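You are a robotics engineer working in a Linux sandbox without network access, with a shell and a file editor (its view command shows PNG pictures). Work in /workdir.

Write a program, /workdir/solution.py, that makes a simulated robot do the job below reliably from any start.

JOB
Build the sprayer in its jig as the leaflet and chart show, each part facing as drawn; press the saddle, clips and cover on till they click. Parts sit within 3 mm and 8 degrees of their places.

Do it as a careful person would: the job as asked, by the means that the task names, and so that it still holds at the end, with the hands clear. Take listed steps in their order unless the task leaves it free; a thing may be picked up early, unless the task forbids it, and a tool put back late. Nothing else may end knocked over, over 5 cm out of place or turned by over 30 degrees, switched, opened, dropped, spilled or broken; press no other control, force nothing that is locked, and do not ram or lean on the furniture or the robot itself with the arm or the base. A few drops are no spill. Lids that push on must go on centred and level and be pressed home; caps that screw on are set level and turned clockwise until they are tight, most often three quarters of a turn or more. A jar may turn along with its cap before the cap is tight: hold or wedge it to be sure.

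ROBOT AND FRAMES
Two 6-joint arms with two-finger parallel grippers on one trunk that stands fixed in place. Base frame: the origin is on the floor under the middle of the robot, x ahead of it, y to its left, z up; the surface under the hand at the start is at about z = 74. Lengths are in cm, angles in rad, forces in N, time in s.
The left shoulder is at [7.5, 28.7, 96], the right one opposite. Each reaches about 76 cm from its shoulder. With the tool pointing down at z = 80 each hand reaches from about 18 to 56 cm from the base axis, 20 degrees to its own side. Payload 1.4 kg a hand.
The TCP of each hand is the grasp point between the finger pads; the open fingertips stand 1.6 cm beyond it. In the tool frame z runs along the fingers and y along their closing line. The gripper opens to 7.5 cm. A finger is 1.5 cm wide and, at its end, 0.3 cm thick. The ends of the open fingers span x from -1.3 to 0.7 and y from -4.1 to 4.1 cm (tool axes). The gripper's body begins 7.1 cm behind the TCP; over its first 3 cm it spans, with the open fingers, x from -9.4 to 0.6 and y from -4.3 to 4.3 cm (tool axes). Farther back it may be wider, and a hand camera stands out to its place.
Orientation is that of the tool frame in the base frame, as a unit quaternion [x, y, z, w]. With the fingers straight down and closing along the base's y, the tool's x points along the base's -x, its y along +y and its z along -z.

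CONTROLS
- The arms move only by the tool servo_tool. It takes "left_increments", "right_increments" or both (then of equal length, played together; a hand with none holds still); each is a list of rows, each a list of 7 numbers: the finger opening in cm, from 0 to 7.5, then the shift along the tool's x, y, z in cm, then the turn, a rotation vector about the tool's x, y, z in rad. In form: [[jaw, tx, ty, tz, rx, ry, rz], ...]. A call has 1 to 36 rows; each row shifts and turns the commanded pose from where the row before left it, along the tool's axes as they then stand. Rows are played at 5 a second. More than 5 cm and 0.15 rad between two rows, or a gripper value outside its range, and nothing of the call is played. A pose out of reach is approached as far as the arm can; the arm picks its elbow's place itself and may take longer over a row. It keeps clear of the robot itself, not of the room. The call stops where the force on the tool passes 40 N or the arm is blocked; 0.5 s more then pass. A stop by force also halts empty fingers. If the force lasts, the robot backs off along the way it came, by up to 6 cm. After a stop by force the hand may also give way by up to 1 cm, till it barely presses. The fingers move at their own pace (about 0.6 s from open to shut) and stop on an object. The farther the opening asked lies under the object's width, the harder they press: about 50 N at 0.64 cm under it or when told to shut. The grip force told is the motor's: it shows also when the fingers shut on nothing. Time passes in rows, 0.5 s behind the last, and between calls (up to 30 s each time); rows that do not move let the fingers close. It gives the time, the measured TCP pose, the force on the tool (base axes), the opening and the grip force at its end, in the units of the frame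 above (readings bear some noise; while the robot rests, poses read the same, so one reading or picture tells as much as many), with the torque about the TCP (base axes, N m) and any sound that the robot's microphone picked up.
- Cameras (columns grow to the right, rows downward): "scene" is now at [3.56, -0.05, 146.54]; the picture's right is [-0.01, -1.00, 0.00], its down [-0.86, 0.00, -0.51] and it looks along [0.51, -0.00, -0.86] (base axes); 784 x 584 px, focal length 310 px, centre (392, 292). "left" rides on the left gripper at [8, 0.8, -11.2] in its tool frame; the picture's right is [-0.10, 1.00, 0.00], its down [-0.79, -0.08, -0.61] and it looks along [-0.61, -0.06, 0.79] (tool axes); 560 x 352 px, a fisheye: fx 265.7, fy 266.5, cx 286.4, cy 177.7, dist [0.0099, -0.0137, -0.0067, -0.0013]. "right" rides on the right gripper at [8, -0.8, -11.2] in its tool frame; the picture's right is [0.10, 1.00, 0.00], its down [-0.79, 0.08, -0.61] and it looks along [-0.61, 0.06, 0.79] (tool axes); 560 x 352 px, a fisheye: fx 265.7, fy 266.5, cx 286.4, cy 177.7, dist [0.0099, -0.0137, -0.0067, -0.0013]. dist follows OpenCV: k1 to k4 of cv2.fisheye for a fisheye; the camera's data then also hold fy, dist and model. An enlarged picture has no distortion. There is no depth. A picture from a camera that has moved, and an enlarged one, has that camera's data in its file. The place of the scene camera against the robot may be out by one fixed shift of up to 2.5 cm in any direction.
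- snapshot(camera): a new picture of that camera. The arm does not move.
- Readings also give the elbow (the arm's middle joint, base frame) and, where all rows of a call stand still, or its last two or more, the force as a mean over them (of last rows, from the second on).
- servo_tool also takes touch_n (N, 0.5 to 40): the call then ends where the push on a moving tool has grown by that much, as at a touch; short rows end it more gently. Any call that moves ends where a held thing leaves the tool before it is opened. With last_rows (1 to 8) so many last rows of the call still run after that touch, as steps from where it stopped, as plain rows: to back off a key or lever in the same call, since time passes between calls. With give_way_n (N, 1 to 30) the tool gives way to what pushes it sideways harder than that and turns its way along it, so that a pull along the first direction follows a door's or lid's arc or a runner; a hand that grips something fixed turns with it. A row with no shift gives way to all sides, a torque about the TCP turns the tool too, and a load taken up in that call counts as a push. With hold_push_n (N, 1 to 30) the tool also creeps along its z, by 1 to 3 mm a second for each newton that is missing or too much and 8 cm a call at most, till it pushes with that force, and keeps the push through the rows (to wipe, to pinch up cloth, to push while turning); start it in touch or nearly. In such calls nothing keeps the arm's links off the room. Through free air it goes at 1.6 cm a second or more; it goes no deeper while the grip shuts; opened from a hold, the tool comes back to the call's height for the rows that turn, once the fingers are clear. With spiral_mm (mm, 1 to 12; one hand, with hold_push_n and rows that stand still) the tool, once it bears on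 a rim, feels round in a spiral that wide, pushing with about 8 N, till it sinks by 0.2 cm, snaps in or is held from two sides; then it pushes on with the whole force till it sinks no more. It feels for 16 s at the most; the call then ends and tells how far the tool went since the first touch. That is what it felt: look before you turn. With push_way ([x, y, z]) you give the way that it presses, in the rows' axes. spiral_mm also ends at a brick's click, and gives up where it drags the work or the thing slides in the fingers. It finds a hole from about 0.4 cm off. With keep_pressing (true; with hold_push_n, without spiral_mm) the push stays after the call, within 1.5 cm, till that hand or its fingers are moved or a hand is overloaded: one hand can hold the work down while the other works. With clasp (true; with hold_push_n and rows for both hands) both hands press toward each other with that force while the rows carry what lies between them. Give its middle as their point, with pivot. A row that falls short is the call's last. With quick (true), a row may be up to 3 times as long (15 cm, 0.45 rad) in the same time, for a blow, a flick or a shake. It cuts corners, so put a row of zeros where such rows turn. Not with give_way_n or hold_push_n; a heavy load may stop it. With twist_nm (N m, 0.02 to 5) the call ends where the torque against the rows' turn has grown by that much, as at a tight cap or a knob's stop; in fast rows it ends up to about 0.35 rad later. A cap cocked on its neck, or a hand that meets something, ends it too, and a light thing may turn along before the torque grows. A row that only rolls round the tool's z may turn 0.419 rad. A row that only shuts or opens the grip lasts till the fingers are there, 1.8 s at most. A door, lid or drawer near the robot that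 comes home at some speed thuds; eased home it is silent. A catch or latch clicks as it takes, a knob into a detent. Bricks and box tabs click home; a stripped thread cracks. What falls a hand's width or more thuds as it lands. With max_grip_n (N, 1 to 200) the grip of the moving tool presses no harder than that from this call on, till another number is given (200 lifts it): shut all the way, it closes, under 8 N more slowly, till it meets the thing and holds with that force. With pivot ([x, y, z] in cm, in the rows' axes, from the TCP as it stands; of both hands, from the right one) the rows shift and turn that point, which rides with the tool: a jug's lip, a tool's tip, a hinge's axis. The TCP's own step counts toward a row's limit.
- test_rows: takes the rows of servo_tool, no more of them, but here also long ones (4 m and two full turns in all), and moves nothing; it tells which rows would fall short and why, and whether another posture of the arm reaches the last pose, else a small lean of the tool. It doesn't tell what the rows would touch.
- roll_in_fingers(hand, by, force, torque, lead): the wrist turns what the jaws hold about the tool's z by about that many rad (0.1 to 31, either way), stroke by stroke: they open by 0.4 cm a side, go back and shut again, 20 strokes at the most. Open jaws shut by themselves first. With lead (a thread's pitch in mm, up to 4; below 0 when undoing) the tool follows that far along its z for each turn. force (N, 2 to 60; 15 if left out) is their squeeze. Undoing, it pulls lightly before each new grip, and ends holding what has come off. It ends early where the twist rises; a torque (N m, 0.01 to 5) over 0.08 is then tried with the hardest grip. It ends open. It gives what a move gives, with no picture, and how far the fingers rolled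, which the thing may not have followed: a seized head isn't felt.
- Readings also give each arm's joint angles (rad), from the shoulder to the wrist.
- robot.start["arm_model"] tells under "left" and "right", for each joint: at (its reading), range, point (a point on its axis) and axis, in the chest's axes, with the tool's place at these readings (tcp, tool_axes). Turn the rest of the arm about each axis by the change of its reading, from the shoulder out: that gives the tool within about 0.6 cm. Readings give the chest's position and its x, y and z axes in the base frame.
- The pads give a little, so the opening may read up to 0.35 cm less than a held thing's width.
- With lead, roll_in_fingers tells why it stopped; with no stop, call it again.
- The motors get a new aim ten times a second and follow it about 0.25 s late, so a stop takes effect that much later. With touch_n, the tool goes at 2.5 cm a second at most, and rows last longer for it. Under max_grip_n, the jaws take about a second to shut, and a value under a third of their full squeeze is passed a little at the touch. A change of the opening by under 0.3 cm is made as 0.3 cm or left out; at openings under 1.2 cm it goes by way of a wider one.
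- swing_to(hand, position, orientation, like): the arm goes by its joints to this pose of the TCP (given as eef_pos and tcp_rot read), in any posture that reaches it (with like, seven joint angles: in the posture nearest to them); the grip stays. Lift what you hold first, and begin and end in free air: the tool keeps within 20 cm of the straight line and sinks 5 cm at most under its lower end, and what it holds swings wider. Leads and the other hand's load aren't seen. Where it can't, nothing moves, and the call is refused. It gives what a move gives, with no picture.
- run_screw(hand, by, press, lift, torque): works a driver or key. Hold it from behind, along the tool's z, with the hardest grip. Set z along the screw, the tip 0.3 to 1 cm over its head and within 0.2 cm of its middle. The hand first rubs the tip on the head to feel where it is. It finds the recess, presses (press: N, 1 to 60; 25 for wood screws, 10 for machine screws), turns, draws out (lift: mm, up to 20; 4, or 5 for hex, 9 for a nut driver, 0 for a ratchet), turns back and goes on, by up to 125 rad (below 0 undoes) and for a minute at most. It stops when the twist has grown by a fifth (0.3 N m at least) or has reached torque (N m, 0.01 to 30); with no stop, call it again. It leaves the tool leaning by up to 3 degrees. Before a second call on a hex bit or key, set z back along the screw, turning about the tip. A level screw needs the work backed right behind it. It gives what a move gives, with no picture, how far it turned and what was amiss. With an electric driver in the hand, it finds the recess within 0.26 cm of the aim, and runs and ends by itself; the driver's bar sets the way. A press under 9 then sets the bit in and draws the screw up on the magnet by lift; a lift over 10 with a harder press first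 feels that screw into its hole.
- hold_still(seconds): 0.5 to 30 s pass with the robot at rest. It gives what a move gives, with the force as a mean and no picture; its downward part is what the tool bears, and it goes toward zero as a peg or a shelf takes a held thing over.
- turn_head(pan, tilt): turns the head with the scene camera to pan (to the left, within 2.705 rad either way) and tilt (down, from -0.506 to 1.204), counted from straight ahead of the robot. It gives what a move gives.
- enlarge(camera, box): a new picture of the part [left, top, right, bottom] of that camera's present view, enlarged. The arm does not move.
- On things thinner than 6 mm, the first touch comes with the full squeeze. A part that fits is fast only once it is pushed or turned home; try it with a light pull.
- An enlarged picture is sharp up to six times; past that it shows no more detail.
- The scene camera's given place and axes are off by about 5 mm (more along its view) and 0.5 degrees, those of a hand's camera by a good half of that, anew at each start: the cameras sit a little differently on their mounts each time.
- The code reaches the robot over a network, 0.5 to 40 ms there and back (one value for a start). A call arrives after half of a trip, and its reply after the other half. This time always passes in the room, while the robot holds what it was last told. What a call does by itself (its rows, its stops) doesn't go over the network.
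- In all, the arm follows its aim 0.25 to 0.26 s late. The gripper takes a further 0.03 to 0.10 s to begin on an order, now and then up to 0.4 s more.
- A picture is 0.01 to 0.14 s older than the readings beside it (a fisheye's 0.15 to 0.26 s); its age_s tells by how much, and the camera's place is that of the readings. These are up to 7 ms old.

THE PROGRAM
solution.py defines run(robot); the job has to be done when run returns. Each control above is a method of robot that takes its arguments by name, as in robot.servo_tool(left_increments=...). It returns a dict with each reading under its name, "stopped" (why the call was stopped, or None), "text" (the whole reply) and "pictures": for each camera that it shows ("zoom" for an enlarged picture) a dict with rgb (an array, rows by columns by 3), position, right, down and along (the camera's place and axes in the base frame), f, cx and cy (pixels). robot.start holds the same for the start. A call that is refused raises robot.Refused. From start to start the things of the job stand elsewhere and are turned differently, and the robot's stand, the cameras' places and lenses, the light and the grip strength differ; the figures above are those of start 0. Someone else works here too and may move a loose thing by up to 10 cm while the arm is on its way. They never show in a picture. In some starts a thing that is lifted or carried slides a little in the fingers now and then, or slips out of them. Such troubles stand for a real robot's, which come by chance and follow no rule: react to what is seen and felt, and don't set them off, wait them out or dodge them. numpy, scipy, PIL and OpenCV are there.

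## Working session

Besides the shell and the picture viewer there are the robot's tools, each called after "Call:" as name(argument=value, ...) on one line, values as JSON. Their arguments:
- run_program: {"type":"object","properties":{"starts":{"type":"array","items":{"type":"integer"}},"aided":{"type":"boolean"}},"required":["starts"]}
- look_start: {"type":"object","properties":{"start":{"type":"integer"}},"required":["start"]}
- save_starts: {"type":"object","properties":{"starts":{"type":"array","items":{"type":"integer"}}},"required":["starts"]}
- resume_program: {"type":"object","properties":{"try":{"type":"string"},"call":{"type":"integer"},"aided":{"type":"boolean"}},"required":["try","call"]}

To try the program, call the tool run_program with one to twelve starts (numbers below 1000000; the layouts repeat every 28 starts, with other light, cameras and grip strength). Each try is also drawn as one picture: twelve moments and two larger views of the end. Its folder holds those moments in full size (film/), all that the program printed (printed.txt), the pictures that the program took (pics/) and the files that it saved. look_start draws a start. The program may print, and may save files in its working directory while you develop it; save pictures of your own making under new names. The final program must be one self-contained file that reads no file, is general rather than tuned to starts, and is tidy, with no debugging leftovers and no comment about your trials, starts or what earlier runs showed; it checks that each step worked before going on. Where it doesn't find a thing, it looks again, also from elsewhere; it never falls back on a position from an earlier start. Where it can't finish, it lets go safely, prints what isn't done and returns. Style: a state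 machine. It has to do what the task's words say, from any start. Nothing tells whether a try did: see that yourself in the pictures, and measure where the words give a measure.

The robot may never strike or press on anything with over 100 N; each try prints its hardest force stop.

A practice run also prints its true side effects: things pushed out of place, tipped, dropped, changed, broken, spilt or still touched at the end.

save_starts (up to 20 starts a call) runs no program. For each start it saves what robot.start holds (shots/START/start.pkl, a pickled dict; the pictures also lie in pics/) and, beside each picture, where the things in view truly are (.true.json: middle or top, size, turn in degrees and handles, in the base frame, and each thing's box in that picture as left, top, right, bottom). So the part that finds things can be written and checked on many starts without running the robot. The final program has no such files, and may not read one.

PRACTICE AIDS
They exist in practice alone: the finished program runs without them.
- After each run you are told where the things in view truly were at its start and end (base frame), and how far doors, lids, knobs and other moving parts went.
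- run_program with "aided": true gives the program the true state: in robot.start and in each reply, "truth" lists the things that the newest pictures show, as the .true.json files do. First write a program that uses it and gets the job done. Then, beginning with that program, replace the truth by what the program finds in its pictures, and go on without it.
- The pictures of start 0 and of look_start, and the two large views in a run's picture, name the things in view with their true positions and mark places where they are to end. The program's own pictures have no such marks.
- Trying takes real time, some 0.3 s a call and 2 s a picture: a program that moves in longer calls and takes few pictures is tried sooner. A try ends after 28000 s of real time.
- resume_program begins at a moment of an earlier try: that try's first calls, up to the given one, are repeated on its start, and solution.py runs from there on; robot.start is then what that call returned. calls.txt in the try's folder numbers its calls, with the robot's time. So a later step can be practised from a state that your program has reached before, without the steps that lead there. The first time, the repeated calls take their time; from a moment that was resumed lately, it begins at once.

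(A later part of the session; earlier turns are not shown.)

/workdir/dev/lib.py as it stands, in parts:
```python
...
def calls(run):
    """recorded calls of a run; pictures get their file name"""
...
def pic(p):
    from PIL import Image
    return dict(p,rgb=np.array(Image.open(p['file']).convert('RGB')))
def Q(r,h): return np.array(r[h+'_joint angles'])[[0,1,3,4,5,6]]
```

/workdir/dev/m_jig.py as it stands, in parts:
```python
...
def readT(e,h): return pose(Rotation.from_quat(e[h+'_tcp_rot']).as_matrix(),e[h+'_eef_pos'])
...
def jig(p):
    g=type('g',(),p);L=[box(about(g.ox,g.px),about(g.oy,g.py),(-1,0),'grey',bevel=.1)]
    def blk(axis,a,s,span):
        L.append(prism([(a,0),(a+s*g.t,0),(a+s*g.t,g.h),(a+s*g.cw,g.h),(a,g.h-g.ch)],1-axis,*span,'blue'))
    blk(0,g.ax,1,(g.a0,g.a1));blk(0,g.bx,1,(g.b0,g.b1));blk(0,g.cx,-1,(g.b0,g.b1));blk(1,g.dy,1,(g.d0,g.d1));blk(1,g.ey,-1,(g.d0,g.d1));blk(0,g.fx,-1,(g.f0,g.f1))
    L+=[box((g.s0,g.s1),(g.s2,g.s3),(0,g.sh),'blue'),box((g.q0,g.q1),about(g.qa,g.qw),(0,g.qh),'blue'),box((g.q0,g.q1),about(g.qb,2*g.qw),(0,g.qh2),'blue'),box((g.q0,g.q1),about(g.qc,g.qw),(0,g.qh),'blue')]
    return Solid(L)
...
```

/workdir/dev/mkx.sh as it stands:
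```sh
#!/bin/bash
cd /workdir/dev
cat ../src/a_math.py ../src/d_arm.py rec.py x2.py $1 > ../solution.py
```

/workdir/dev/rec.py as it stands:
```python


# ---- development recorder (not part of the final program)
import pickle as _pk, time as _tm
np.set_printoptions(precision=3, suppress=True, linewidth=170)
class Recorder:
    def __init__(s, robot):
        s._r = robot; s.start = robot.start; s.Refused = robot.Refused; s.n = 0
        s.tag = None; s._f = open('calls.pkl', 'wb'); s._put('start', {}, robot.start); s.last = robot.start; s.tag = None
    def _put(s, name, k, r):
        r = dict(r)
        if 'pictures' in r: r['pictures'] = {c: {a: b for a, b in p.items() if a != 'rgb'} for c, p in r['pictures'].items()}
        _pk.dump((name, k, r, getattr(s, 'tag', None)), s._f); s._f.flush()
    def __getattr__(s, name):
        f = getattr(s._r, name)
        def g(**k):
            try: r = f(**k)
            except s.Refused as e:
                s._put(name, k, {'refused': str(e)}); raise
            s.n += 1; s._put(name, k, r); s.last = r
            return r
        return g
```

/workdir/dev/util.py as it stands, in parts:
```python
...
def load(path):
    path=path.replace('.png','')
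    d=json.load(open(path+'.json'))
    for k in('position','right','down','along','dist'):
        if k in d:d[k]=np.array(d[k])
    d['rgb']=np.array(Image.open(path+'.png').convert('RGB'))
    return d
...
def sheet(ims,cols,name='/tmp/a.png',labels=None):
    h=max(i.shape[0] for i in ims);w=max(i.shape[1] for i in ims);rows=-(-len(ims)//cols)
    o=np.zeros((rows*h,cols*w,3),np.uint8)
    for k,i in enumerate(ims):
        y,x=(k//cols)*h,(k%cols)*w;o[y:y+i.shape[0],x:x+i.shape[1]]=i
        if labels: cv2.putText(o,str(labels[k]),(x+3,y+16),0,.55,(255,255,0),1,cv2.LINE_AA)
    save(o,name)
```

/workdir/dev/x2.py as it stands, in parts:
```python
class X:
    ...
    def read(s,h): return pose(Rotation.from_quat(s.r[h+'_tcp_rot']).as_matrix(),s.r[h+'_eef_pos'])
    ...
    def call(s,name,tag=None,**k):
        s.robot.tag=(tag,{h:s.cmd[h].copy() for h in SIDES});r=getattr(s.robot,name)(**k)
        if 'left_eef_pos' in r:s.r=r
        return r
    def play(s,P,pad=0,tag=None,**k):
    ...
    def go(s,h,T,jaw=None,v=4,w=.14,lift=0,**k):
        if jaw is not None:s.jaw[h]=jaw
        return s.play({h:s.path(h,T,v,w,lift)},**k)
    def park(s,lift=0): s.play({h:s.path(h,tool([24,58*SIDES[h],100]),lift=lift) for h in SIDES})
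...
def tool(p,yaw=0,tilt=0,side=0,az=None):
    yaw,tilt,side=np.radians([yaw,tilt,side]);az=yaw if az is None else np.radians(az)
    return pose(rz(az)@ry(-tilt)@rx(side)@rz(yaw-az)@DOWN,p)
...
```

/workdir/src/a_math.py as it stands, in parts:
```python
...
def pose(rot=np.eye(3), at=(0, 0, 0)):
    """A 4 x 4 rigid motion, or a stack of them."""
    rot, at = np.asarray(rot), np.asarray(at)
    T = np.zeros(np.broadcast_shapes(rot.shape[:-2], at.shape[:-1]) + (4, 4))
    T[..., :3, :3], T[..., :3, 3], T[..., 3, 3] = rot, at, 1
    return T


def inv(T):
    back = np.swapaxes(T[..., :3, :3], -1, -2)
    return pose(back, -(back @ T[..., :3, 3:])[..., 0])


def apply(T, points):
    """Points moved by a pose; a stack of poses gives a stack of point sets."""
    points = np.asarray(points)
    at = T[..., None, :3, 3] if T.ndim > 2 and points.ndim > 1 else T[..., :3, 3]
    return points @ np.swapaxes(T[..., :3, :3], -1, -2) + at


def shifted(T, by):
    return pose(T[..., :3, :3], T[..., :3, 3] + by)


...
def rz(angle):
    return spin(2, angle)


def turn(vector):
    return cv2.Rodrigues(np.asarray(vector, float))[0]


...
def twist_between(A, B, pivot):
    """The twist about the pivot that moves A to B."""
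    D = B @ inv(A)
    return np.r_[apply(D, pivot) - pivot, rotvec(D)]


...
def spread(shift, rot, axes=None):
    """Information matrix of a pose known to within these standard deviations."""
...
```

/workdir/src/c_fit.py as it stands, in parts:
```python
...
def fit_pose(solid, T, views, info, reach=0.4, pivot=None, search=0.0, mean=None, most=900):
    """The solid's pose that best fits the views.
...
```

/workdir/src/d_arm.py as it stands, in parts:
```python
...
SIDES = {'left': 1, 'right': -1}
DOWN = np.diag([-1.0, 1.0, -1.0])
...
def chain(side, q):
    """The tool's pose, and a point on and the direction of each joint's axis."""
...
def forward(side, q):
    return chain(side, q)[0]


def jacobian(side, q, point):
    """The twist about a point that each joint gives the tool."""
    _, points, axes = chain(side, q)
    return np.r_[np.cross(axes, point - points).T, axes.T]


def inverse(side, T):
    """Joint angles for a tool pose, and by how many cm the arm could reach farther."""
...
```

View /tmp/a.png

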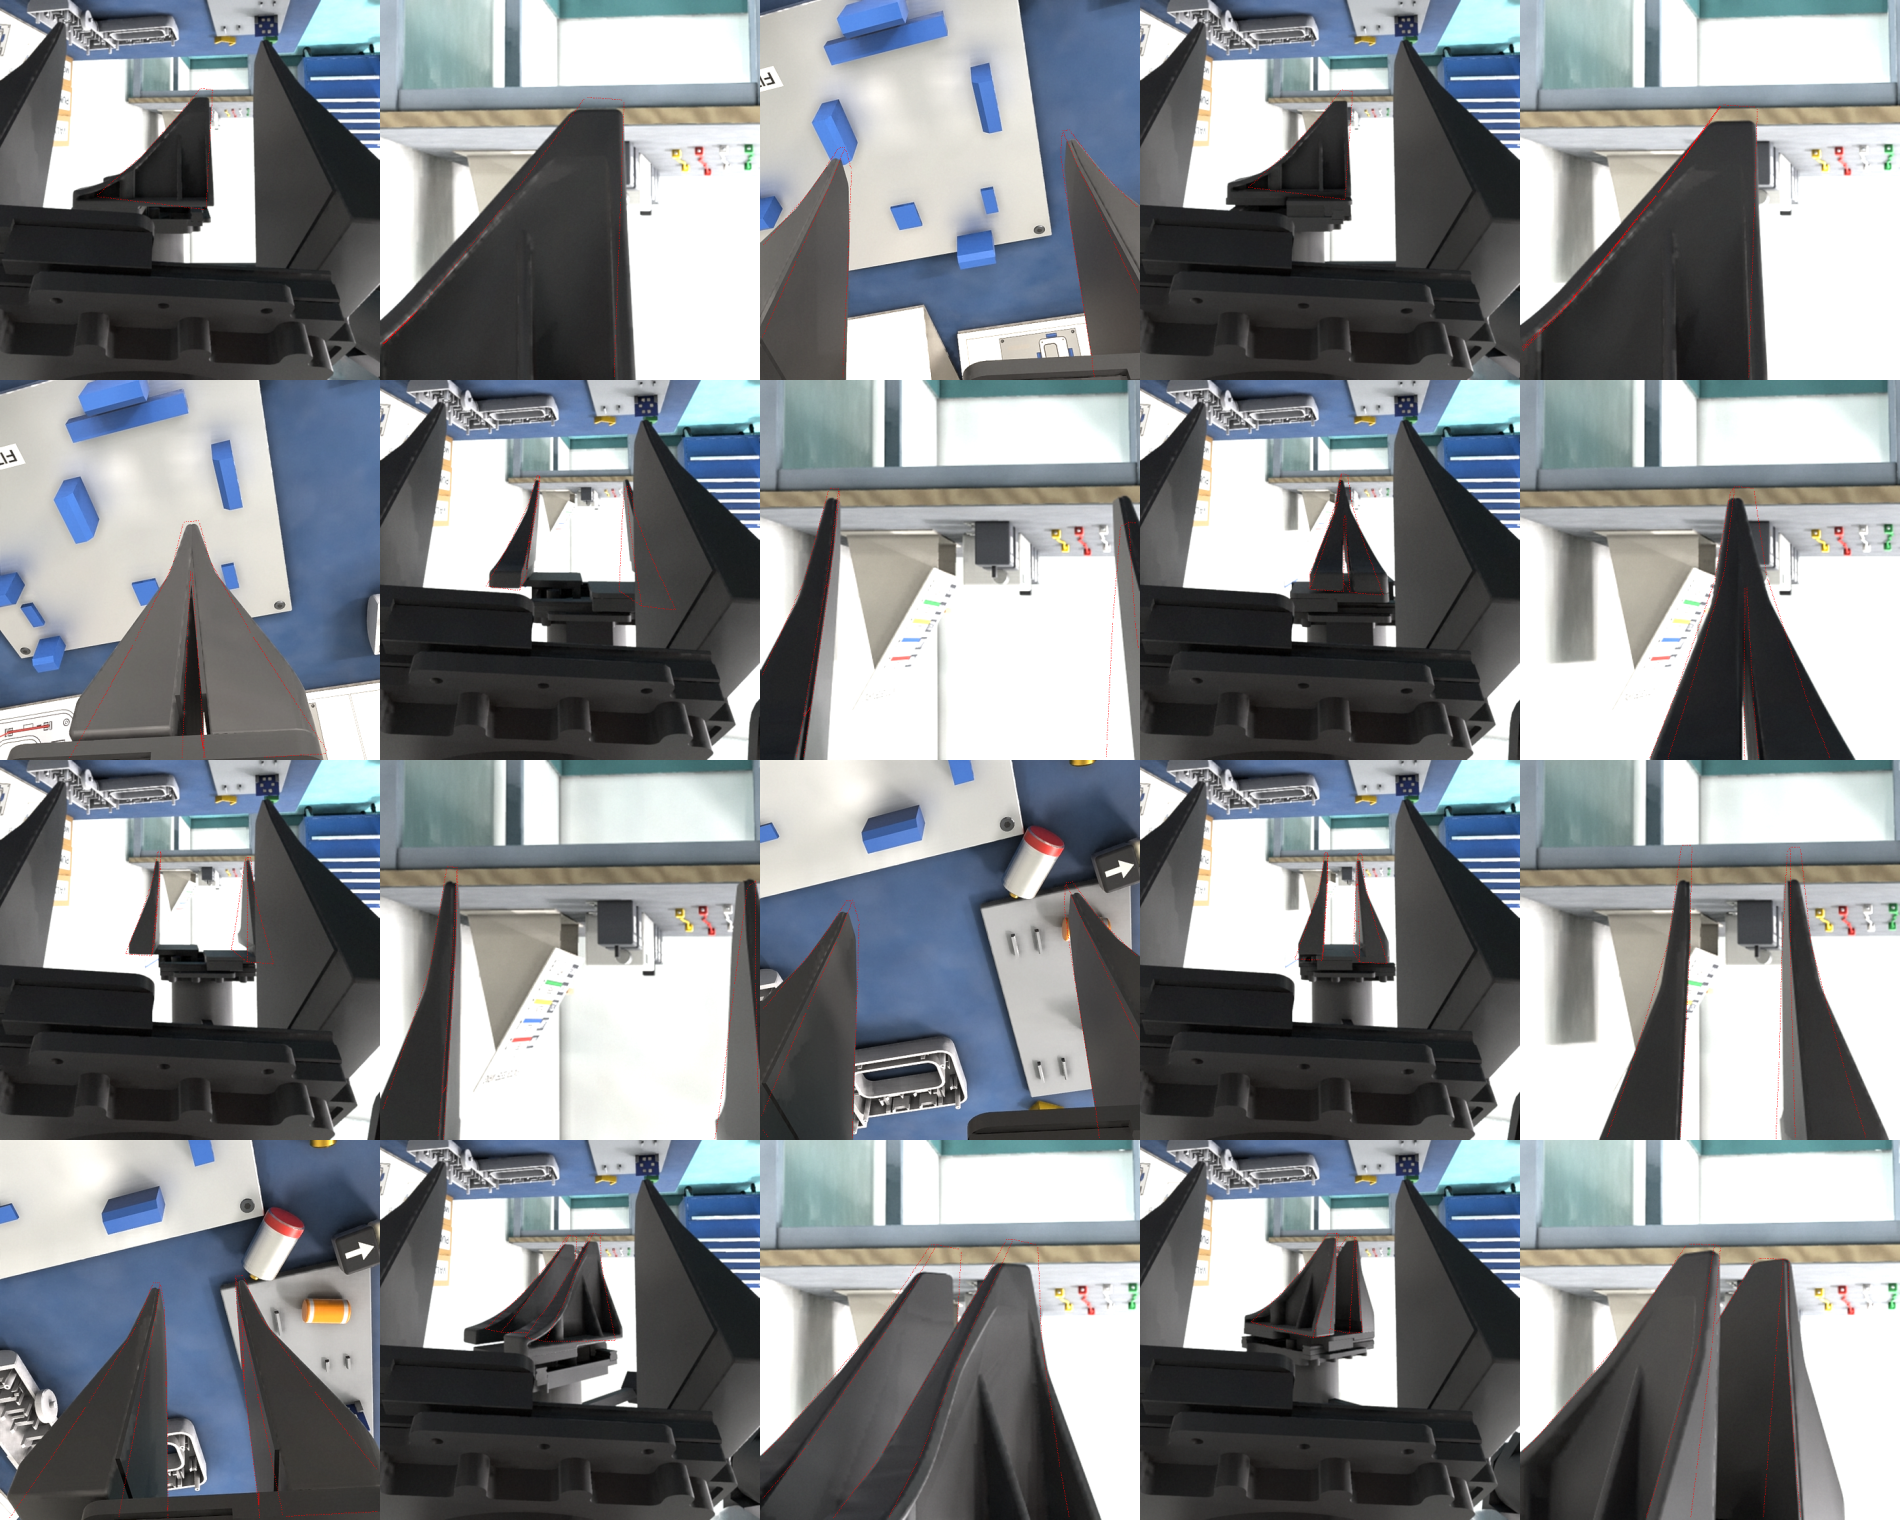

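```bash
cd /workdir/dev; ls ../runs/010_start28/pics | grep png | tr '\n' ' '; sed -n 1,20p ../runs/010_start28/calls.txt | tr '\n' ';'; python - <<'E'
from lib import *
L=calls('010_start28')
for n,(name,k,r,tag) in enumerate(L):
    if not tag or name!='servo_tool' or tag[0] not in('steps','steps0'):continue
    C=tag[1]['left'];q=Q(r,'left');T=pose(Rotation.from_quat(r['left_tcp_rot']).as_matrix(),r['left_eef_pos'])
    if n<60:print(n,'read-cmd',twist_between(C,T,C[:3,3])*[10,10,10,1000,1000,1000],'fk-read',(forward(1,q)[:3,3]-T[:3,3])*10,r['left_contact_force'])
E
```

```text
000_left.png 000_right.png 000_scene.png 003_scene.png 004_zoom.png 005_zoom.png 006_zoom.png 007_zoom.png 008_zoom.png 009_zoom.png 010_zoom.png 011_zoom.png 015_zoom.png 017_zoom.png 020_zoom.png 1 3.1 s servo_tool;2 4.2 s turn_head;3 4.2 s snapshot;4 4.3 s enlarge;5 4.3 s enlarge;6 4.4 s enlarge;7 4.4 s enlarge;8 4.4 s enlarge;9 4.5 s enlarge;10 4.5 s enlarge;11 4.5 s enlarge;12 8.1 s servo_tool;13 12.2 s servo_tool;14 12.2 s enlarge;15 15.6 s servo_tool;16 15.6 s enlarge;17 21.2 s servo_tool;18 21.2 s enlarge;19 24.3 s servo_tool;20 27.7 s servo_tool;36 read-cmd [-0.6    1.4   -4.3    4.759  6.     5.415] fk-read [-0.453 -0.073  0.368] [1.2, -1.4, 0.1]
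37 read-cmd [-0.5    1.8   -4.2    4.759  6.     5.415] fk-read [-0.078  0.613  0.268] [1.7, -1.5, -0.7]
38 read-cmd [-0.612  1.178 -1.086  4.736  3.455  7.74 ] fk-read [ 0.311 -0.247  0.771] [-1.0, 0.4, -0.6]
39 read-cmd [ 0.181  1.648 -1.081  1.855  0.935  5.177] fk-read [-0.343  0.17  -0.42 ] [2.2, -1.0, -0.5]
40 read-cmd [ 0.179  2.209 -0.684 -1.065  0.882  2.634] fk-read [-0.002  0.384 -0.068] [0.4, -0.6, 0.7]
41 read-cmd [ 0.581  0.862  0.903 -2.573 -1.602  2.533] fk-read [0.362 0.365 0.094] [-2.3, 1.8, -0.9]
42 read-cmd [ 0.888  0.807  2.882 -1.681 -1.616  1.014] fk-read [0.23  0.22  0.236] [-1.3, 1.0, -0.3]
43 read-cmd [ 1.499  0.843  2.852 -4.678 -4.038 -1.508] fk-read [-0.11  -0.258  0.181] [-2.3, 1.0, 1.1]
44 read-cmd [ 0.315  0.972  2.413 -3.844 -0.133 -2.968] fk-read [ 0.322 -0.275  0.375] [-2.3, 1.5, 0.0]
45 read-cmd [ 0.335  1.591  1.966 -2.549  3.71   1.893] fk-read [-0.053  0.069  0.139] [-7.2, 4.4, -0.2]
46 read-cmd [ 1.059  1.303  2.709 -8.019 -3.036  0.807] fk-read [ 0.003 -0.364 -0.086] [-0.2, 0.5, 0.7]
47 read-cmd [-0.512  1.206  1.343 -7.278  3.349 -0.569] fk-read [0.276 0.058 0.257] [-2.6, 2.4, -0.5]
48 read-cmd [ 0.259 -0.097  1.809 -8.019 -3.036  0.807] fk-read [ 0.161 -0.026  0.076] [3.4, -2.7, 0.1]
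49 read-cmd [-0.065 -1.209  1.766 -5.925 -0.62  -1.073] fk-read [ 0.124  0.337 -0.466] [-6.9, 4.0, 0.5]
50 read-cmd [ 0.715 -0.328  1.813 -5.306  1.733  2.874] fk-read [0.345 0.157 0.286] [0.9, -0.6, 0.5]
51 read-cmd [-0.801 -0.257 -1.848 -1.8    4.16   3.437] fk-read [ 0.127  0.453 -0.408] [1.3, -0.8, 0.1]
52 read-cmd [-1.812 -0.193 -3.118  3.623  8.542  4.528] fk-read [-0.363  0.247 -0.735] [-2.0, 0.7, 0.0]
53 read-cmd [-1.819 -0.238 -3.197  2.727  8.565  6.043] fk-read [-0.144  0.327 -0.22 ] [0.8, -0.4, -0.9]
54 read-cmd [-1.021 -0.391 -0.484  1.374  0.891  1.204] fk-read [-0.14  -0.142  0.491] [5.7, -4.1, 0.0]
55 read-cmd [-1.319 -0.852 -1.381  0.939  0.95   0.799] fk-read [0.057 0.092 0.372] [6.0, -2.9, -0.5]
56 read-cmd [-1.112 -0.322 -1.286  3.317  3.459  5.294] fk-read [-0.143 -0.16  -0.093] [-0.8, 0.7, -0.2]
57 read-cmd [-1.1   -0.6   -2.7    0.379  6.     6.311] fk-read [0.472 0.319 0.462] [-2.8, 1.7, -0.7]
58 read-cmd [ 0.417 -0.586 -1.423 -1.018  2.245  1.535] fk-read [-0.151  0.369  0.047] [4.2, -2.5, 0.1]
59 read-cmd [-1.661  0.819 -4.654  3.721  4.306  4.645] fk-read [ 0.337 -0.171  0.559] [-3.4, 1.8, -0.8]
```

```bash
cd /workdir/dev; python - <<'E'
s=open('lib.py').read()
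s=s.replace("""    for n,(name,k,r,tag) in enumerate(L):
        for c,p in r.get('pictures',{}).items(): p['file']=f'{d}/pics/{n:03d}_{c}.png'
""","""    fs=iter(sorted((f for f in _g.glob(d+'/pics/*.png') if '/000_' not in f),key=lambda f:int(f.split('/')[-1].split('_')[0])))
    for n,(name,k,r,tag) in enumerate(L):
        for c,p in r.get('pictures',{}).items(): p['file']=next(fs,None) if n else f'{d}/pics/000_{c}.png'
""")
open('lib.py','w').write(s)
E
python - <<'E'
from lib import *
L=calls('010_start28')
sheet([pic(r['pictures']['zoom'])['rgb'] for name,k,r,tag in L if tag and tag[0]=='body'],3)
E
cat > e6.py <<'E'
def run(robot):
    x=X(robot);t0=_tm.time()
    x.park()
    r=x.call('turn_head',pan=0,tilt=1.0)
    p=x.call('snapshot',camera='scene')['pictures']['scene']
    w=p['f']*784/1760;h=w*584/784
    for j in(-1,0):
        for i in(-2,-1,0,1):
            z=x.call('enlarge','tile',camera='scene',box=[392+i*w,292+j*h,392+(i+1)*w,292+(j+1)*h])['pictures']['zoom']
    h='left';T=tool([56,6,85],0,30);x.go(h,T,pad=0,lift=2,tag='a')
    for i in range(3):x.call('hold_still','still',seconds=.5)
    for i in range(3):x.play({h:[T]},tag='zero')
    for ax in range(3):
        for d in(1,2,3,4,5,4,3,2,1,0):
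            x.play({h:[shifted(T,np.eye(3)[ax]*d*.1)]},tag='step')
            if d==5:x.call('hold_still','still',seconds=.5)
    for n in(2,4,8,8):
        x.go(h,shifted(T,[0,0,1.5]),tag='up');x.go(h,T,v=1.501/n,tag='down%d'%n);x.call('hold_still','still',seconds=.5)
    print('real',round(_tm.time()-t0),x.r['t'],x.robot.n,t0%1000)
E
./mkx.sh e6.py
```

```text
(no output)
```

Call:
run_program(starts=[29,31], aided=true)

```text
start 29: the program ran to its end; ended at 52 s after 63 calls; force stops 0; side effects: none; picture: runs/011_start29/film.png
truly, at the start (base frame, cm): lower shell middle [54.8, 32.3, 75.8], turned -89.0 degrees; pump motor middle [46.1, 49.1, 75.3], turned 149.0 degrees; water pump middle [56.4, 14.1, 76.3], turned -67.0 degrees; inline filter middle [48.6, -1.6, 75.9], turned 55.0 degrees; inlet valve middle [47.4, 17.9, 75.0], turned 177.0 degrees; lamp board middle [35.7, 35.0, 76.4], turned -90.0 degrees; brass jet middle [49.0, 7.3, 75.8], turned 59.0 degrees; battery cell middle [33.1, 3.2, 74.9], turned 6.0 degrees; control board middle [39.4, -25.8, 76.1], turned -88.0 degrees; charging board middle [42.2, -31.8, 76.1], turned -88.0 degrees; trigger switch middle [36.0, -41.4, 75.9], turned -151.0 degrees; motor saddle middle [32.6, 15.0, 74.6], turned 164.0 degrees; cell clip middle [31.8, -9.6, 74.6], turned -127.0 degrees; cell clip middle [30.0, -31.3, 74.6], turned -50.0 degrees; vented cover middle [60.3, -21.5, 75.3], turned 6.0 degrees; kitting board middle [38.3, 32.5, 75.0], turned -90.0 degrees
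truly, at the end (base frame, cm): lower shell middle [54.8, 32.3, 75.8], turned -89.0 degrees; pump motor middle [46.1, 49.1, 75.3], turned 149.0 degrees; water pump middle [56.4, 14.1, 76.3], turned -67.0 degrees; inline filter middle [48.6, -1.6, 75.9], turned 55.0 degrees; inlet valve middle [47.4, 17.9, 75.0], turned 177.0 degrees; lamp board middle [35.7, 35.0, 76.4], turned -90.0 degrees; brass jet middle [49.0, 7.3, 75.8], turned 59.0 degrees; battery cell middle [33.1, 3.2, 74.9], turned 6.0 degrees; control board middle [39.4, -25.8, 76.1], turned -88.0 degrees; charging board middle [42.2, -31.8, 76.1], turned -88.0 degrees; trigger switch middle [36.0, -41.4, 75.9], turned -151.0 degrees; motor saddle middle [32.6, 15.0, 74.6], turned 164.0 degrees; cell clip middle [31.8, -9.6, 74.6], turned -127.0 degrees; cell clip middle [30.0, -31.3, 74.6], turned -50.0 degrees; vented cover middle [60.3, -21.5, 75.3], turned 6.0 degrees; leaflet middle [80.1, 25.2, 87.3], turned -88.0 degrees
real 44 52.3 63 590.7461259365082

start 31: the program ran to its end; ended at 55 s after 63 calls; force stops 0; side effects: none; picture: runs/011_start31/film.png
truly, at the start (base frame, cm): lower shell middle [56.0, 19.8, 75.8], turned -97.0 degrees; pump motor middle [49.7, 42.2, 75.3], turned 25.0 degrees; water pump middle [28.3, -9.4, 75.3], turned -134.0 degrees; inline filter middle [63.5, -5.6, 74.9], turned -103.0 degrees; inlet valve middle [37.8, 33.1, 75.5], turned -8.0 degrees; lamp board middle [28.9, 30.3, 76.4], turned -86.0 degrees; brass jet middle [27.6, 33.4, 75.6], turned -21.0 degrees; battery cell middle [45.0, -7.4, 75.9], turned -145.0 degrees; control board middle [33.9, -30.8, 76.1], turned -90.0 degrees; charging board middle [36.5,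 -36.9, 76.1], turned -90.0 degrees; trigger switch middle [29.9, -54.0, 75.1], turned 134.0 degrees; motor saddle middle [30.2, 8.6, 74.6], turned 171.0 degrees; cell clip middle [26.2, -35.3, 74.6], turned -113.0 degrees; cell clip middle [55.8, -21.6, 74.6], turned 49.0 degrees; vented cover middle [54.1, -36.1, 75.3], turned -89.0 degrees; kitting board middle [33.9, -35.4, 75.0], turned -90.0 degrees
truly, at the end (base frame, cm): lower shell middle [56.0, 19.8, 75.8], turned -97.0 degrees; pump motor middle [49.7, 42.2, 75.3], turned 25.0 degrees; water pump middle [28.3, -9.4, 75.3], turned -134.0 degrees; inline filter middle [63.5, -5.6, 74.9], turned -103.0 degrees; inlet valve middle [37.8, 33.1, 75.5], turned -8.0 degrees; lamp board middle [28.9, 30.3, 76.4], turned -86.0 degrees; brass jet middle [27.6, 33.4, 75.6], turned -21.0 degrees; battery cell middle [45.0, -7.4, 75.9], turned -145.0 degrees; control board middle [33.9, -30.8, 76.1], turned -90.0 degrees; charging board middle [36.5, -36.9, 76.1], turned -90.0 degrees; trigger switch middle [29.9, -54.0, 75.1], turned 134.0 degrees; motor saddle middle [30.2, 8.6, 74.6], turned 171.0 degrees; cell clip middle [26.2, -35.3, 74.6], turned -113.0 degrees; cell clip middle [55.8, -21.6, 74.6], turned 49.0 degrees; vented cover middle [54.1, -36.1, 75.3], turned -89.0 degrees; leaflet middle [79.1, 19.7, 87.3], turned -87.0 degrees
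real 46 54.5 63 589.5535151958466
```

```bash
cd /workdir/dev; python - <<'E'
from lib import *
L=calls('011_start29')
C0=None
for n,(name,k,r,tag) in enumerate(L):
    if n<12:continue
    C=tag[1]['left'];q=Q(r,'left');T=pose(Rotation.from_quat(r['left_tcp_rot']).as_matrix(),r['left_eef_pos'])
    if C0 is None:C0=C
    print(tag[0],((C[:3,3]-C0[:3,3])*10).round(),(twist_between(C0,T,C0[:3,3])*[10,10,10,1000,1000,1000]).round(1),((q-inverse(1,C)[0])*1000).round())
E
```

```text
a [0. 0. 0.] [-0.2 -1.7  3.3 -4.8  1.6 -5.4] [ -0.   0. -11.  11.  -7.  -1.]
still [0. 0. 0.] [-0.5 -1.9  2.9 -4.8  3.6 -5.4] [  2.   0. -11.  11.  -7.  -3.]
still [0. 0. 0.] [-0.5 -1.9  2.9 -4.8  3.6 -5.4] [  2.   0. -11.  11.  -7.  -3.]
still [0. 0. 0.] [-0.5 -1.9  2.8 -4.8  3.6 -5.4] [  2.   0. -11.  11.  -7.  -3.]
zero [0. 0. 0.] [-0.5 -1.9  2.8 -4.8  3.6 -5.4] [  2.   0. -11.  11.  -7.  -3.]
zero [0. 0. 0.] [-0.5 -1.9  2.8 -4.8  3.6 -5.4] [  2.   0. -11.  11.  -7.  -3.]
zero [0. 0. 0.] [-0.5 -1.9  2.8 -4.8  3.6 -5.4] [  2.   0. -11.  11.  -7.  -3.]
step [1. 0. 0.] [-0.5 -1.9  2.8 -4.8  3.6 -5.4] [ 2. -5. -3.  7. -7. -2.]
step [2. 0. 0.] [ 0.1 -1.5  2.3 -4.8  3.6 -5.4] [ 1. -6.  2.  5. -6. -1.]
step [3. 0. 0.] [ 1.9 -3.9  3.1 -6.2 -4.7 -7.9] [ 6. -6. -2.  2. -6. -0.]
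step [4. 0. 0.] [ 3.6 -2.7  2.6 -7.2 -2.2 -4. ] [ 3. -5.  0. -0. -6.  1.]
step [5. 0. 0.] [ 4.7 -2.7  3.2 -7.2 -4.7 -4. ] [ 2. -7.  2. -2. -5.  2.]
still [5. 0. 0.] [ 4.7 -2.7  3.2 -7.2 -4.7 -4. ] [ 2. -7.  2. -2. -5.  2.]
step [4. 0. 0.] [ 4.6 -3.   3.7 -9.1 -4.7 -4.5] [ 3. -4. -5.  2. -6.  1.]
step [3. 0. 0.] [ 1.9 -1.7 -0.5 -3.3  3.6 -3. ] [ 2.  1.  0.  2. -6. -0.]
step [2. 0. 0.] [ 1.2 -1.4 -1.5 -0.9  6.  -4.4] [ 1.  6. -5.  5. -6. -1.]
step [1. 0. 0.] [-0.4 -0.9 -3.2 -0.9  9.9 -4.4] [ 0.  9. -5.  6. -7. -2.]
step [0. 0. 0.] [-1.6 -1.9 -3.3 -0.4  9.9 -6.3] [ 4. 10. -8.  8. -7. -1.]
step [0. 1. 0.] [-1.9 -0.  -3.7  1.  14.2 -3.9] [ 1. 10. -6.  9. -6. -1.]
step [0. 2. 0.] [-2.   0.6 -4.8  1.  14.2 -3.9] [ 3. 12. -8.  9. -6.  1.]
step [0. 3. 0.] [-2.3  1.3 -3.6  1.  11.8 -3.9] [ 3. 11. -9. 11. -5.  2.]
step [0. 4. 0.] [-2.6  2.5 -3.9  0.5 14.2 -1.9] [ 3.  8. -4.  9. -4.  4.]
step [0. 5. 0.] [-2.1  3.8 -4.1  2.4 14.2 -1.4] [ 3. 13. -9. 12. -3.  3.]
still [0. 5. 0.] [-2.2  3.7 -4.1  2.4 14.2 -1.4] [ 3. 11. -9. 12. -3.  5.]
step [0. 4. 0.] [-2.6  2.7 -4.1  2.5 11.8 -1.4] [ 3.  6. -1.  6. -4.  4.]
step [0. 3. 0.] [-2.6  2.4 -4.4  2.5 11.8 -1.4] [ 2.  6.  1.  4. -5.  2.]
step [0. 2. 0.] [-2.6  2.2 -3.9  1.  11.8 -3.9] [ 0.  3.  6.  1. -6.  1.]
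step [0. 1. 0.] [-1.8  0.8 -2.8 -1.4  7.9 -2.4] [-1.  1.  6. -1. -6. -1.]
step [0. 0. 0.] [ 0.4 -0.8  0.8 -3.3  1.6 -3. ] [-0.  0. -4.  3. -7. -1.]
step [0. 0. 1.] [ 0.3 -0.4  0.5 -3.3  1.6 -3. ] [-2.  1. -1. -0. -7. -3.]
step [0. 0. 2.] [ 0.3 -0.7  1.  -3.3  1.6 -3. ] [-0.  2.  2. -4. -7. -3.]
step [0. 0. 3.] [-0.2  0.3  0.9 -3.3  6.  -3. ] [-2.  2.  3. -2. -7. -3.]
step [0. 0. 4.] [-0.5  0.   1.3 -3.3  6.  -3. ] [-2.  3.  6. -4. -7. -3.]
step [0. 0. 5.] [-0.5  0.   1.2 -3.3  6.  -3. ] [-2.  4.  9. -7. -7. -3.]
still [0. 0. 5.] [-0.5  0.   1.3 -3.3  6.  -3. ] [-0.  4.  9. -7. -7. -3.]
step [0. 0. 4.] [-0.5 -0.1  1.3 -3.3  6.  -3. ] [-0.  3.  6. -4. -7. -3.]
step [0. 0. 3.] [ 0.  -0.4  1.7 -4.8  3.6 -5.4] [-2.  2. -1. -0. -7. -1.]
step [0. 0. 2.] [-0.2 -0.7  2.1 -4.8  3.6 -5.4] [-0.  2. -3.  3. -7. -1.]
step [0. 0. 1.] [-0.2 -0.7  2.  -4.8  3.6 -5.4] [-0.  1. -6.  7. -7. -1.]
step [0. 0. 0.] [-0.2 -0.7  1.7 -4.8  3.6 -5.4] [-0.  0. -6.  8. -7. -1.]
up [ 0.  0. 15.] [-1.2 -0.2  9.7 -0.9  9.9 -4.4] [-0.  8.  4. -2. -7. -1.]
down2 [0. 0. 0.] [-0.  -1.3  2.  -4.8  1.6 -5.4] [-0.  0. -8. 10. -7. -1.]
still [0. 0. 0.] [-0.  -1.3  2.3 -4.8  1.6 -5.4] [-0.  0. -8. 10. -7. -1.]
up [ 0.  0. 15.] [-2.  -0.8  9.6 -0.9  9.9 -4.4] [ 2.  8.  6. -2. -5. -1.]
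down4 [0. 0. 0.] [-0.7 -1.3  1.5 -5.3  3.6 -3.5] [-0.  0. -4.  6. -7. -1.]
still [0. 0. 0.] [-0.8 -1.2  1.4 -5.3  3.6 -3.5] [-0.  0. -4.  8. -7. -1.]
up [ 0.  0. 15.] [-0.6 -0.9 10.9 -0.9  9.9 -4.4] [-0. 10. -1. -1. -7. -1.]
down8 [0. 0. 0.] [-0.3 -1.1  2.8 -5.3  3.6 -3.5] [-0. -2. -8. 11. -7. -1.]
still [0. 0. 0.] [-0.7 -1.   2.  -5.3  3.6 -3.5] [-0.  0. -8. 10. -7. -1.]
up [ 0.  0. 15.] [-1.5 -0.2 10.1  1.   9.9 -3.9] [-0.  8.  3. -1. -7. -1.]
down8 [0. 0. 0.] [-1.7 -0.4  0.8 -1.4  7.9 -2.4] [-0.  0. -3. 10. -7. -1.]
still [0. 0. 0.] [-1.7 -0.4  1.  -1.4  7.9 -2.4] [-0. -2. -3. 10. -7. -1.]
```

View /tmp/a.png

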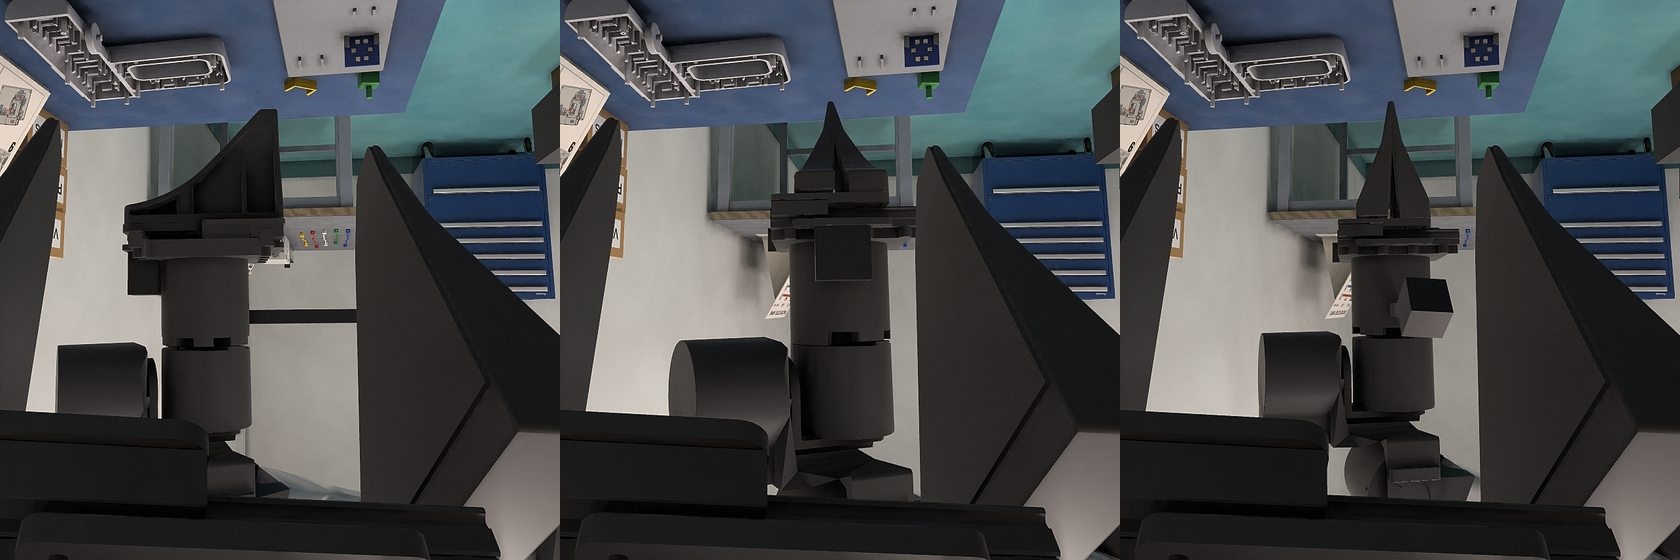

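```bash
cd /workdir/dev; cat > t_cal.py <<'E'
from m_jig import *
par,obs,meta=pickle.load(open('/tmp/jig2.pkl','rb'))
S=jig(par);print({k:round(v,3) for k,v in par.items()})
O=[]
for o,m in zip(obs,meta):
    if m is None:continue
    v=o[0];piv=apply(o[1],[0,0,1.]);f=fit_pose(S,o[1],[v],spread(3,.3),reach=.15,pivot=piv)
    if f.score<.6:continue
    H=readT(m[1],m[0]);O.append((m[0],inverse(SIDES[m[0]],H)[0],v.T,inv(f.T)@v.T,np.linalg.inv(f.info),H,np.array(m[1]['cmd'][m[0]])))
print(len(O),np.sqrt(np.median([np.diag(o[4]) for o in O],0)))
def torque(side,q):
    T,p,a=chain(side,q);c=apply(T,[-4.4,0,-12]);return np.einsum('ij,ij->i',np.cross(a,c-p),np.tile([0,0,-1.],(6,1)))
def solve(mode,use=None):
    n=18;x=np.zeros(2*n+3);sd=np.r_[np.tile(np.r_[[.03]*6,[.2]*3,[.006]*3,[.01 if mode else 1e-6]*6],2),3,3,.1];J0=obs[0][1];J0=pose(rz(np.arctan2(J0[1,0],J0[0,0])),[*J0[:2,3],75])
    def res(x,o):
        h,q,C,M,cov,H,cmd=o;s=SIDES[h];y=x[:n] if s>0 else x[n:2*n];t=torque(s,q)
        ft=t/[1,30,30,12,10,4] if mode!=2 else np.tanh(t/2) if mode==2 else 0
        if mode==3: ft=np.tanh((inverse(s,cmd)[0]-q)/.002)
        Ct=forward(s,q+y[:6]+y[12:]*ft)@inv(forward(s,q))@C@pose(turn(y[9:12]),y[6:9]);J=pose(rz(x[-1]),[*x[-3:-1],0]);J=pose(J[:3,:3]@J0[:3,:3],J0[:3,3]+J[:3,3])
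        return twist_between(Ct,J@M,H[:3,3])
    from scipy.optimize import least_squares
    U=O if use is None else [O[i] for i in use]
    r=least_squares(lambda x:np.r_[x/sd,np.concatenate([res(x,o)/np.r_[[.05]*3,[.002]*3] for o in U])],x,x_scale=sd)
    R=np.array([res(r.x,o) for o in O]);print(mode,'rms',np.sqrt((R**2).mean(0))*[10,10,10,57,57,57]);return r.x,R
for mode in(0,1,2,3):
    x,R=solve(mode);print(x[:18]);print(x[18:])
    if mode==0: pickle.dump(x,open('/tmp/cal8.pkl','wb'))
L=[i for i,o in enumerate(O) if o[0]=='left'];Rr=[i for i,o in enumerate(O) if o[0]=='right']
for k in(3,5,8): solve(0,L[:k]+Rr[:k]);solve(1,L[:k]+Rr[:k])
E
python t_cal.py
```

```text
{'px': 11.25, 'py': 13.1, 't': np.float64(1.254), 'h': np.float64(2.823), 'cw': np.float64(0.395), 'ch': np.float64(0.406), 'ax': np.float64(9.348), 'a0': np.float64(5.038), 'a1': np.float64(8.046), 'bx': np.float64(9.237), 'b0': np.float64(-10.278), 'b1': np.float64(-8.045), 'cx': np.float64(2.823), 'dy': np.float64(9.426), 'ey': np.float64(0.156), 'd0': np.float64(-5.013), 'd1': np.float64(-1.503), 'fx': np.float64(-9.293), 'f0': np.float64(3.033), 'f1': np.float64(6.554), 's0': np.float64(-8.837), 's1': np.float64(-7.626), 's2': np.float64(1.02), 's3': np.float64(8.565), 'sh': np.float64(1.0), 'q0': np.float64(4.833), 'q1': np.float64(7.245), 'qa': np.float64(8.555), 'qb': np.float64(1.516), 'qc': np.float64(-9.065), 'qh': np.float64(0.379), 'qh2': np.float64(0.28), 'qw': np.float64(0.505), 'ox': np.float64(0.0), 'oy': np.float64(0.0)}
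32 [0.013 0.012 0.023 0.002 0.003 0.001]
0 rms [0.656 0.771 0.368 0.168 0.125 0.157]
[ 0.024 -0.002  0.005 -0.014  0.005  0.018 -0.078  0.054 -0.027 -0.001 -0.004 -0.002 -0.     0.     0.     0.     0.    -0.   ]
[-0.024  0.006  0.002  0.044  0.006  0.019 -0.05   0.094 -0.237  0.001 -0.006 -0.003  0.     0.    -0.     0.     0.     0.    -2.639 -0.119 -0.014]
1 rms [0.641 0.762 0.326 0.139 0.113 0.151]
[ 0.023 -0.016  0.012 -0.015  0.004  0.018 -0.073 -0.013  0.056 -0.002 -0.004 -0.003  0.     0.006 -0.003  0.005  0.018  0.   ]
[-0.024 -0.002  0.01   0.044  0.005  0.019 -0.048  0.031 -0.162  0.001 -0.007 -0.004  0.     0.003 -0.007  0.006  0.019  0.    -2.662 -0.098 -0.013]
2 rms [0.652 0.763 0.409 0.133 0.12  0.15 ]
[ 0.024 -0.005  0.006 -0.016  0.004  0.018 -0.077 -0.002  0.044 -0.002 -0.004 -0.003  0.    -0.001  0.001  0.003  0.005 -0.   ]
[-0.024  0.003  0.004  0.044  0.005  0.02  -0.051  0.052 -0.182  0.001 -0.006 -0.004  0.     0.     0.     0.001  0.006  0.    -2.659 -0.125 -0.014]
3 rms [0.483 0.394 0.332 0.126 0.127 0.093]
[ 0.025  0.002 -0.    -0.013  0.005  0.017 -0.079  0.109 -0.039 -0.002 -0.004 -0.003 -0.003 -0.    -0.001 -0.001 -0.002 -0.001]
[-0.023  0.004  0.004  0.044  0.006  0.019 -0.046  0.085 -0.203  0.    -0.006 -0.003 -0.004  0.    -0.    -0.    -0.002 -0.002 -2.624 -0.199 -0.016]
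0 rms [1.073 1.141 0.524 0.226 0.2   0.242]
1 rms [1.139 1.233 0.5   0.222 0.191 0.241]
0 rms [1.247 0.995 0.42  0.209 0.178 0.188]
1 rms [1.24  1.004 0.414 0.184 0.164 0.186]
0 rms [0.793 0.82  0.42  0.182 0.145 0.158]
1 rms [0.788 0.822 0.388 0.145 0.126 0.153]
```

```bash
cd /workdir/dev; python - <<'E'
s=open('t_cal.py').read()
s=s[:s.index('for mode in(0,1,2,3)')]
s=s.replace("if mode==3: ft=np.tanh((inverse(s,cmd)[0]-q)/.002)","if mode==3: ft=np.tanh((inverse(s,cmd)[0]-q)/.002)\n        if mode==4: ft=(inverse(s,cmd)[0]-q)/.004\n        if mode==5: ft=np.tanh((q-PREV[id(o)])/.004)")
s+='''
PREV={}
for a,b in zip([None]+O,O): PREV[id(b)]=a[1] if a and a[0]==b[0] else inverse(SIDES[b[0]],pose(DOWN,[24,58*SIDES[b[0]],100]))[0]
for mode in(4,5):
    x,R=solve(mode);print(x[12:18]*1000,x[30:36]*1000)
x,R=solve(0)
for o,r in zip(O,R):
    s=SIDES[o[0]];print(o[0][0],(np.linalg.solve(jacobian(s,o[1],o[5][:3,3]),r)*1000).round(),((inverse(s,o[6])[0]-o[1])*1000).round(),(o[1]-PREV[id(o)]).round(2))
'''
exec(s)
E
```

```text
{'px': 11.25, 'py': 13.1, 't': np.float64(1.254), 'h': np.float64(2.823), 'cw': np.float64(0.395), 'ch': np.float64(0.406), 'ax': np.float64(9.348), 'a0': np.float64(5.038), 'a1': np.float64(8.046), 'bx': np.float64(9.237), 'b0': np.float64(-10.278), 'b1': np.float64(-8.045), 'cx': np.float64(2.823), 'dy': np.float64(9.426), 'ey': np.float64(0.156), 'd0': np.float64(-5.013), 'd1': np.float64(-1.503), 'fx': np.float64(-9.293), 'f0': np.float64(3.033), 'f1': np.float64(6.554), 's0': np.float64(-8.837), 's1': np.float64(-7.626), 's2': np.float64(1.02), 's3': np.float64(8.565), 'sh': np.float64(1.0), 'q0': np.float64(4.833), 'q1': np.float64(7.245), 'qa': np.float64(8.555), 'qb': np.float64(1.516), 'qc': np.float64(-9.065), 'qh': np.float64(0.379), 'qh2':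 np.float64(0.28), 'qw': np.float64(0.505), 'ox': np.float64(0.0), 'oy': np.float64(0.0)}
32 [0.013 0.012 0.023 0.002 0.003 0.001]
4 rms [0.465 0.4   0.325 0.135 0.126 0.093]
[-3.237 -0.195 -0.445 -0.587 -1.137 -0.454] [-3.795  0.027 -0.067 -0.047 -1.618 -1.128]
5 rms [0.466 0.497 0.337 0.122 0.117 0.091]
[-1.952  0.213 -0.45  -1.172 -1.821 -0.489] [-1.925  0.115  0.038 -0.381 -1.897 -0.656]
0 rms [0.656 0.771 0.368 0.168 0.125 0.157]
l [ 1.  1. -3.  2.  2.  0.] [-1.  6.  8. -9. -4. -1.] [ 1.25  0.25  0.42 -1.26 -0.55  0.9 ]
l [-3. -2.  5. -5. -4. -1.] [ 3. 11. -8.  3.  7.  2.] [ 0.37  0.3  -0.81  0.68  0.73  0.04]
l [ 1.  0. -1.  0.  3. -1.] [ -1.  19. -21.  10.  -7.   3.] [-0.31  0.12 -0.23  0.2  -0.27  0.38]
l [-2. -0. -2.  3.  3. -0.] [ 5. -9.  2. -1. -2. -8.] [ 0.09 -0.41  0.84 -0.58 -0.23 -1.58]
l [ -3.  -9.  18. -11.  -2.   0.] [  4.  15. -31.  18.   4.   5.] [ 0.18  0.5  -1.03  0.83  0.41  2.11]
l [ 1. -1.  1.  0. -4. -1.] [ -3. -10.   4.  -2.   2.   3.] [-0.02 -0.48  1.22 -1.29  0.12  0.19]
l [ 1. -2.  0.  1. -2. -2.] [-1. 11. -5.  1. -3.  6.] [-0.16 -0.03 -0.04  0.13 -0.    0.41]
l [-1. -1. -1.  0. -0.  2.] [ 3.  9. -1. -0. -6. -7.] [ 0.2   0.02 -0.24  0.49 -0.26 -2.77]
l [  2.  -8.  17. -12.  -0.  -4.] [-1.  8. -7.  2. -1.  3.] [-0.02  0.2  -0.33  0.22 -0.05  0.04]
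l [ 2. -1. -1.  2.  6.  1.] [-2.  0.  3. -5. -3.  1.] [-0.38 -0.14  0.29 -0.17 -0.12  2.88]
l [ 2.  3. -6.  5.  4.  0.] [-1.  5. -3. -1. -1. -6.] [-0.08  0.26 -0.36 -0.11 -0.38 -1.66]
l [-2.  4. -6.  4. -4.  1.] [ 2. 10. -1.  4.  6. -6.] [ 0.41  0.11 -0.26  0.28  0.68 -1.35]
l [ 1. -0. -0.  1.  2. -0.] [-4. -8.  4. -5. -7.  0.] [-0.31 -0.39  0.84 -0.57 -0.49  2.58]
l [-3. -1.  3. -1. -1. -2.] [ 1.  8. -8.  7.  1.  0.] [ 0.18  0.26 -0.52  0.37  0.24  0.75]
l [-2. -2.  4. -3. -0.  2.] [ 2.  5.  2.  1.  5. -5.] [ 0.07  0.02 -0.21  0.46  0.11 -3.59]
l [ 3.  3. -8.  8.  1.  1.] [ -3.  -9.  10. -10.  -8.  -3.] [-0.02 -0.16  0.49 -0.74 -0.07 -0.05]
r [ -0.   8. -19.  15.   6.   2.] [ 4.  5. -0. -3. -2.  3.] [ 1.12  0.68 -0.51 -0.37 -0.13  2.79]
r [-1. -1.  2. -3.  3.  3.] [  4. -12.   6.  -4.  -4.  -5.] [ 0.1  -0.27  0.55 -0.65 -0.19 -2.28]
r [-1. -2.  6. -6.  1.  2.] [  3.  -4.   6. -10.  -2.  -5.] [ 0.2  -0.15  0.28 -0.01 -0.01 -1.08]
r [-2. -1.  4. -4. -5. -0.] [ 4.  7. -9.  1. 11.  6.] [ 0.27  0.29 -0.55  0.26  0.54  0.44]
r [  2.  10. -24.  22.   5.  -3.] [ 1. -3. -6.  2. -2.  4.] [-0.46 -0.1   0.19 -0.16 -0.36  0.88]
r [-0. -3.  7. -5. -4.  1.] [ 2.  8.  0. -4.  8. -5.] [ 0.46  0.04 -0.14  0.25  0.26 -0.62]
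r [-0.  2. -3.  3. -1. -1.] [  1. -10.   1.  -3.  -3.   5.] [-0.31 -0.07  0.03  0.14 -0.14  0.45]
r [ 1. -2.  3. -3. -0. -2.] [ 2.  5.  1. -1.  4.  5.] [-0.02  0.07 -0.07  0.18  0.03  2.18]
r [ 2.  4. -8.  7. -0. -1.] [-1. -7. -2. -2. -4. -6.] [-0.04 -0.17  0.43 -0.63 -0.09 -0.9 ]
r [-4.  3. -8.  6. -4. -2.] [ 3.  6. -3.  3.  6. -4.] [ 0.05  0.18 -0.46  0.45  0.06 -0.99]
r [-2. -4.  4.  0. -0.  2.] [  3. -12.   9.  -7.  -1.  -7.] [ 0.19 -0.62  1.31 -1.14  0.05 -1.11]
r [ 3. -4.  9. -8. -0.  1.] [-1.  6. -1.  5. -6. -3.] [-0.02  0.71 -1.38  1.07 -0.08 -0.18]
r [  2. -28.  55. -32.   1.  -0.] [ 1. -5. 20. -8.  7.  2.] [-0.29  0.17 -0.42  0.58  0.07  3.29]
r [-3. -1. -0. -0. -5. -0.] [ 6. -6. 20. -3.  5. -2.] [ 0.31 -0.02  0.16 -0.6   0.33 -1.81]
r [ 3.  2. -2. -0.  5. -0.] [ 0. -8. -6.  2. -0.  3.] [-0.1  -0.23  0.29  0.13 -0.22  0.62]
r [ 0.  2. -3.  2. -3. -3.] [  1. -13.   8.  -7.  -2.   1.] [-0.11 -0.39  0.85 -0.68 -0.18  0.73]
```

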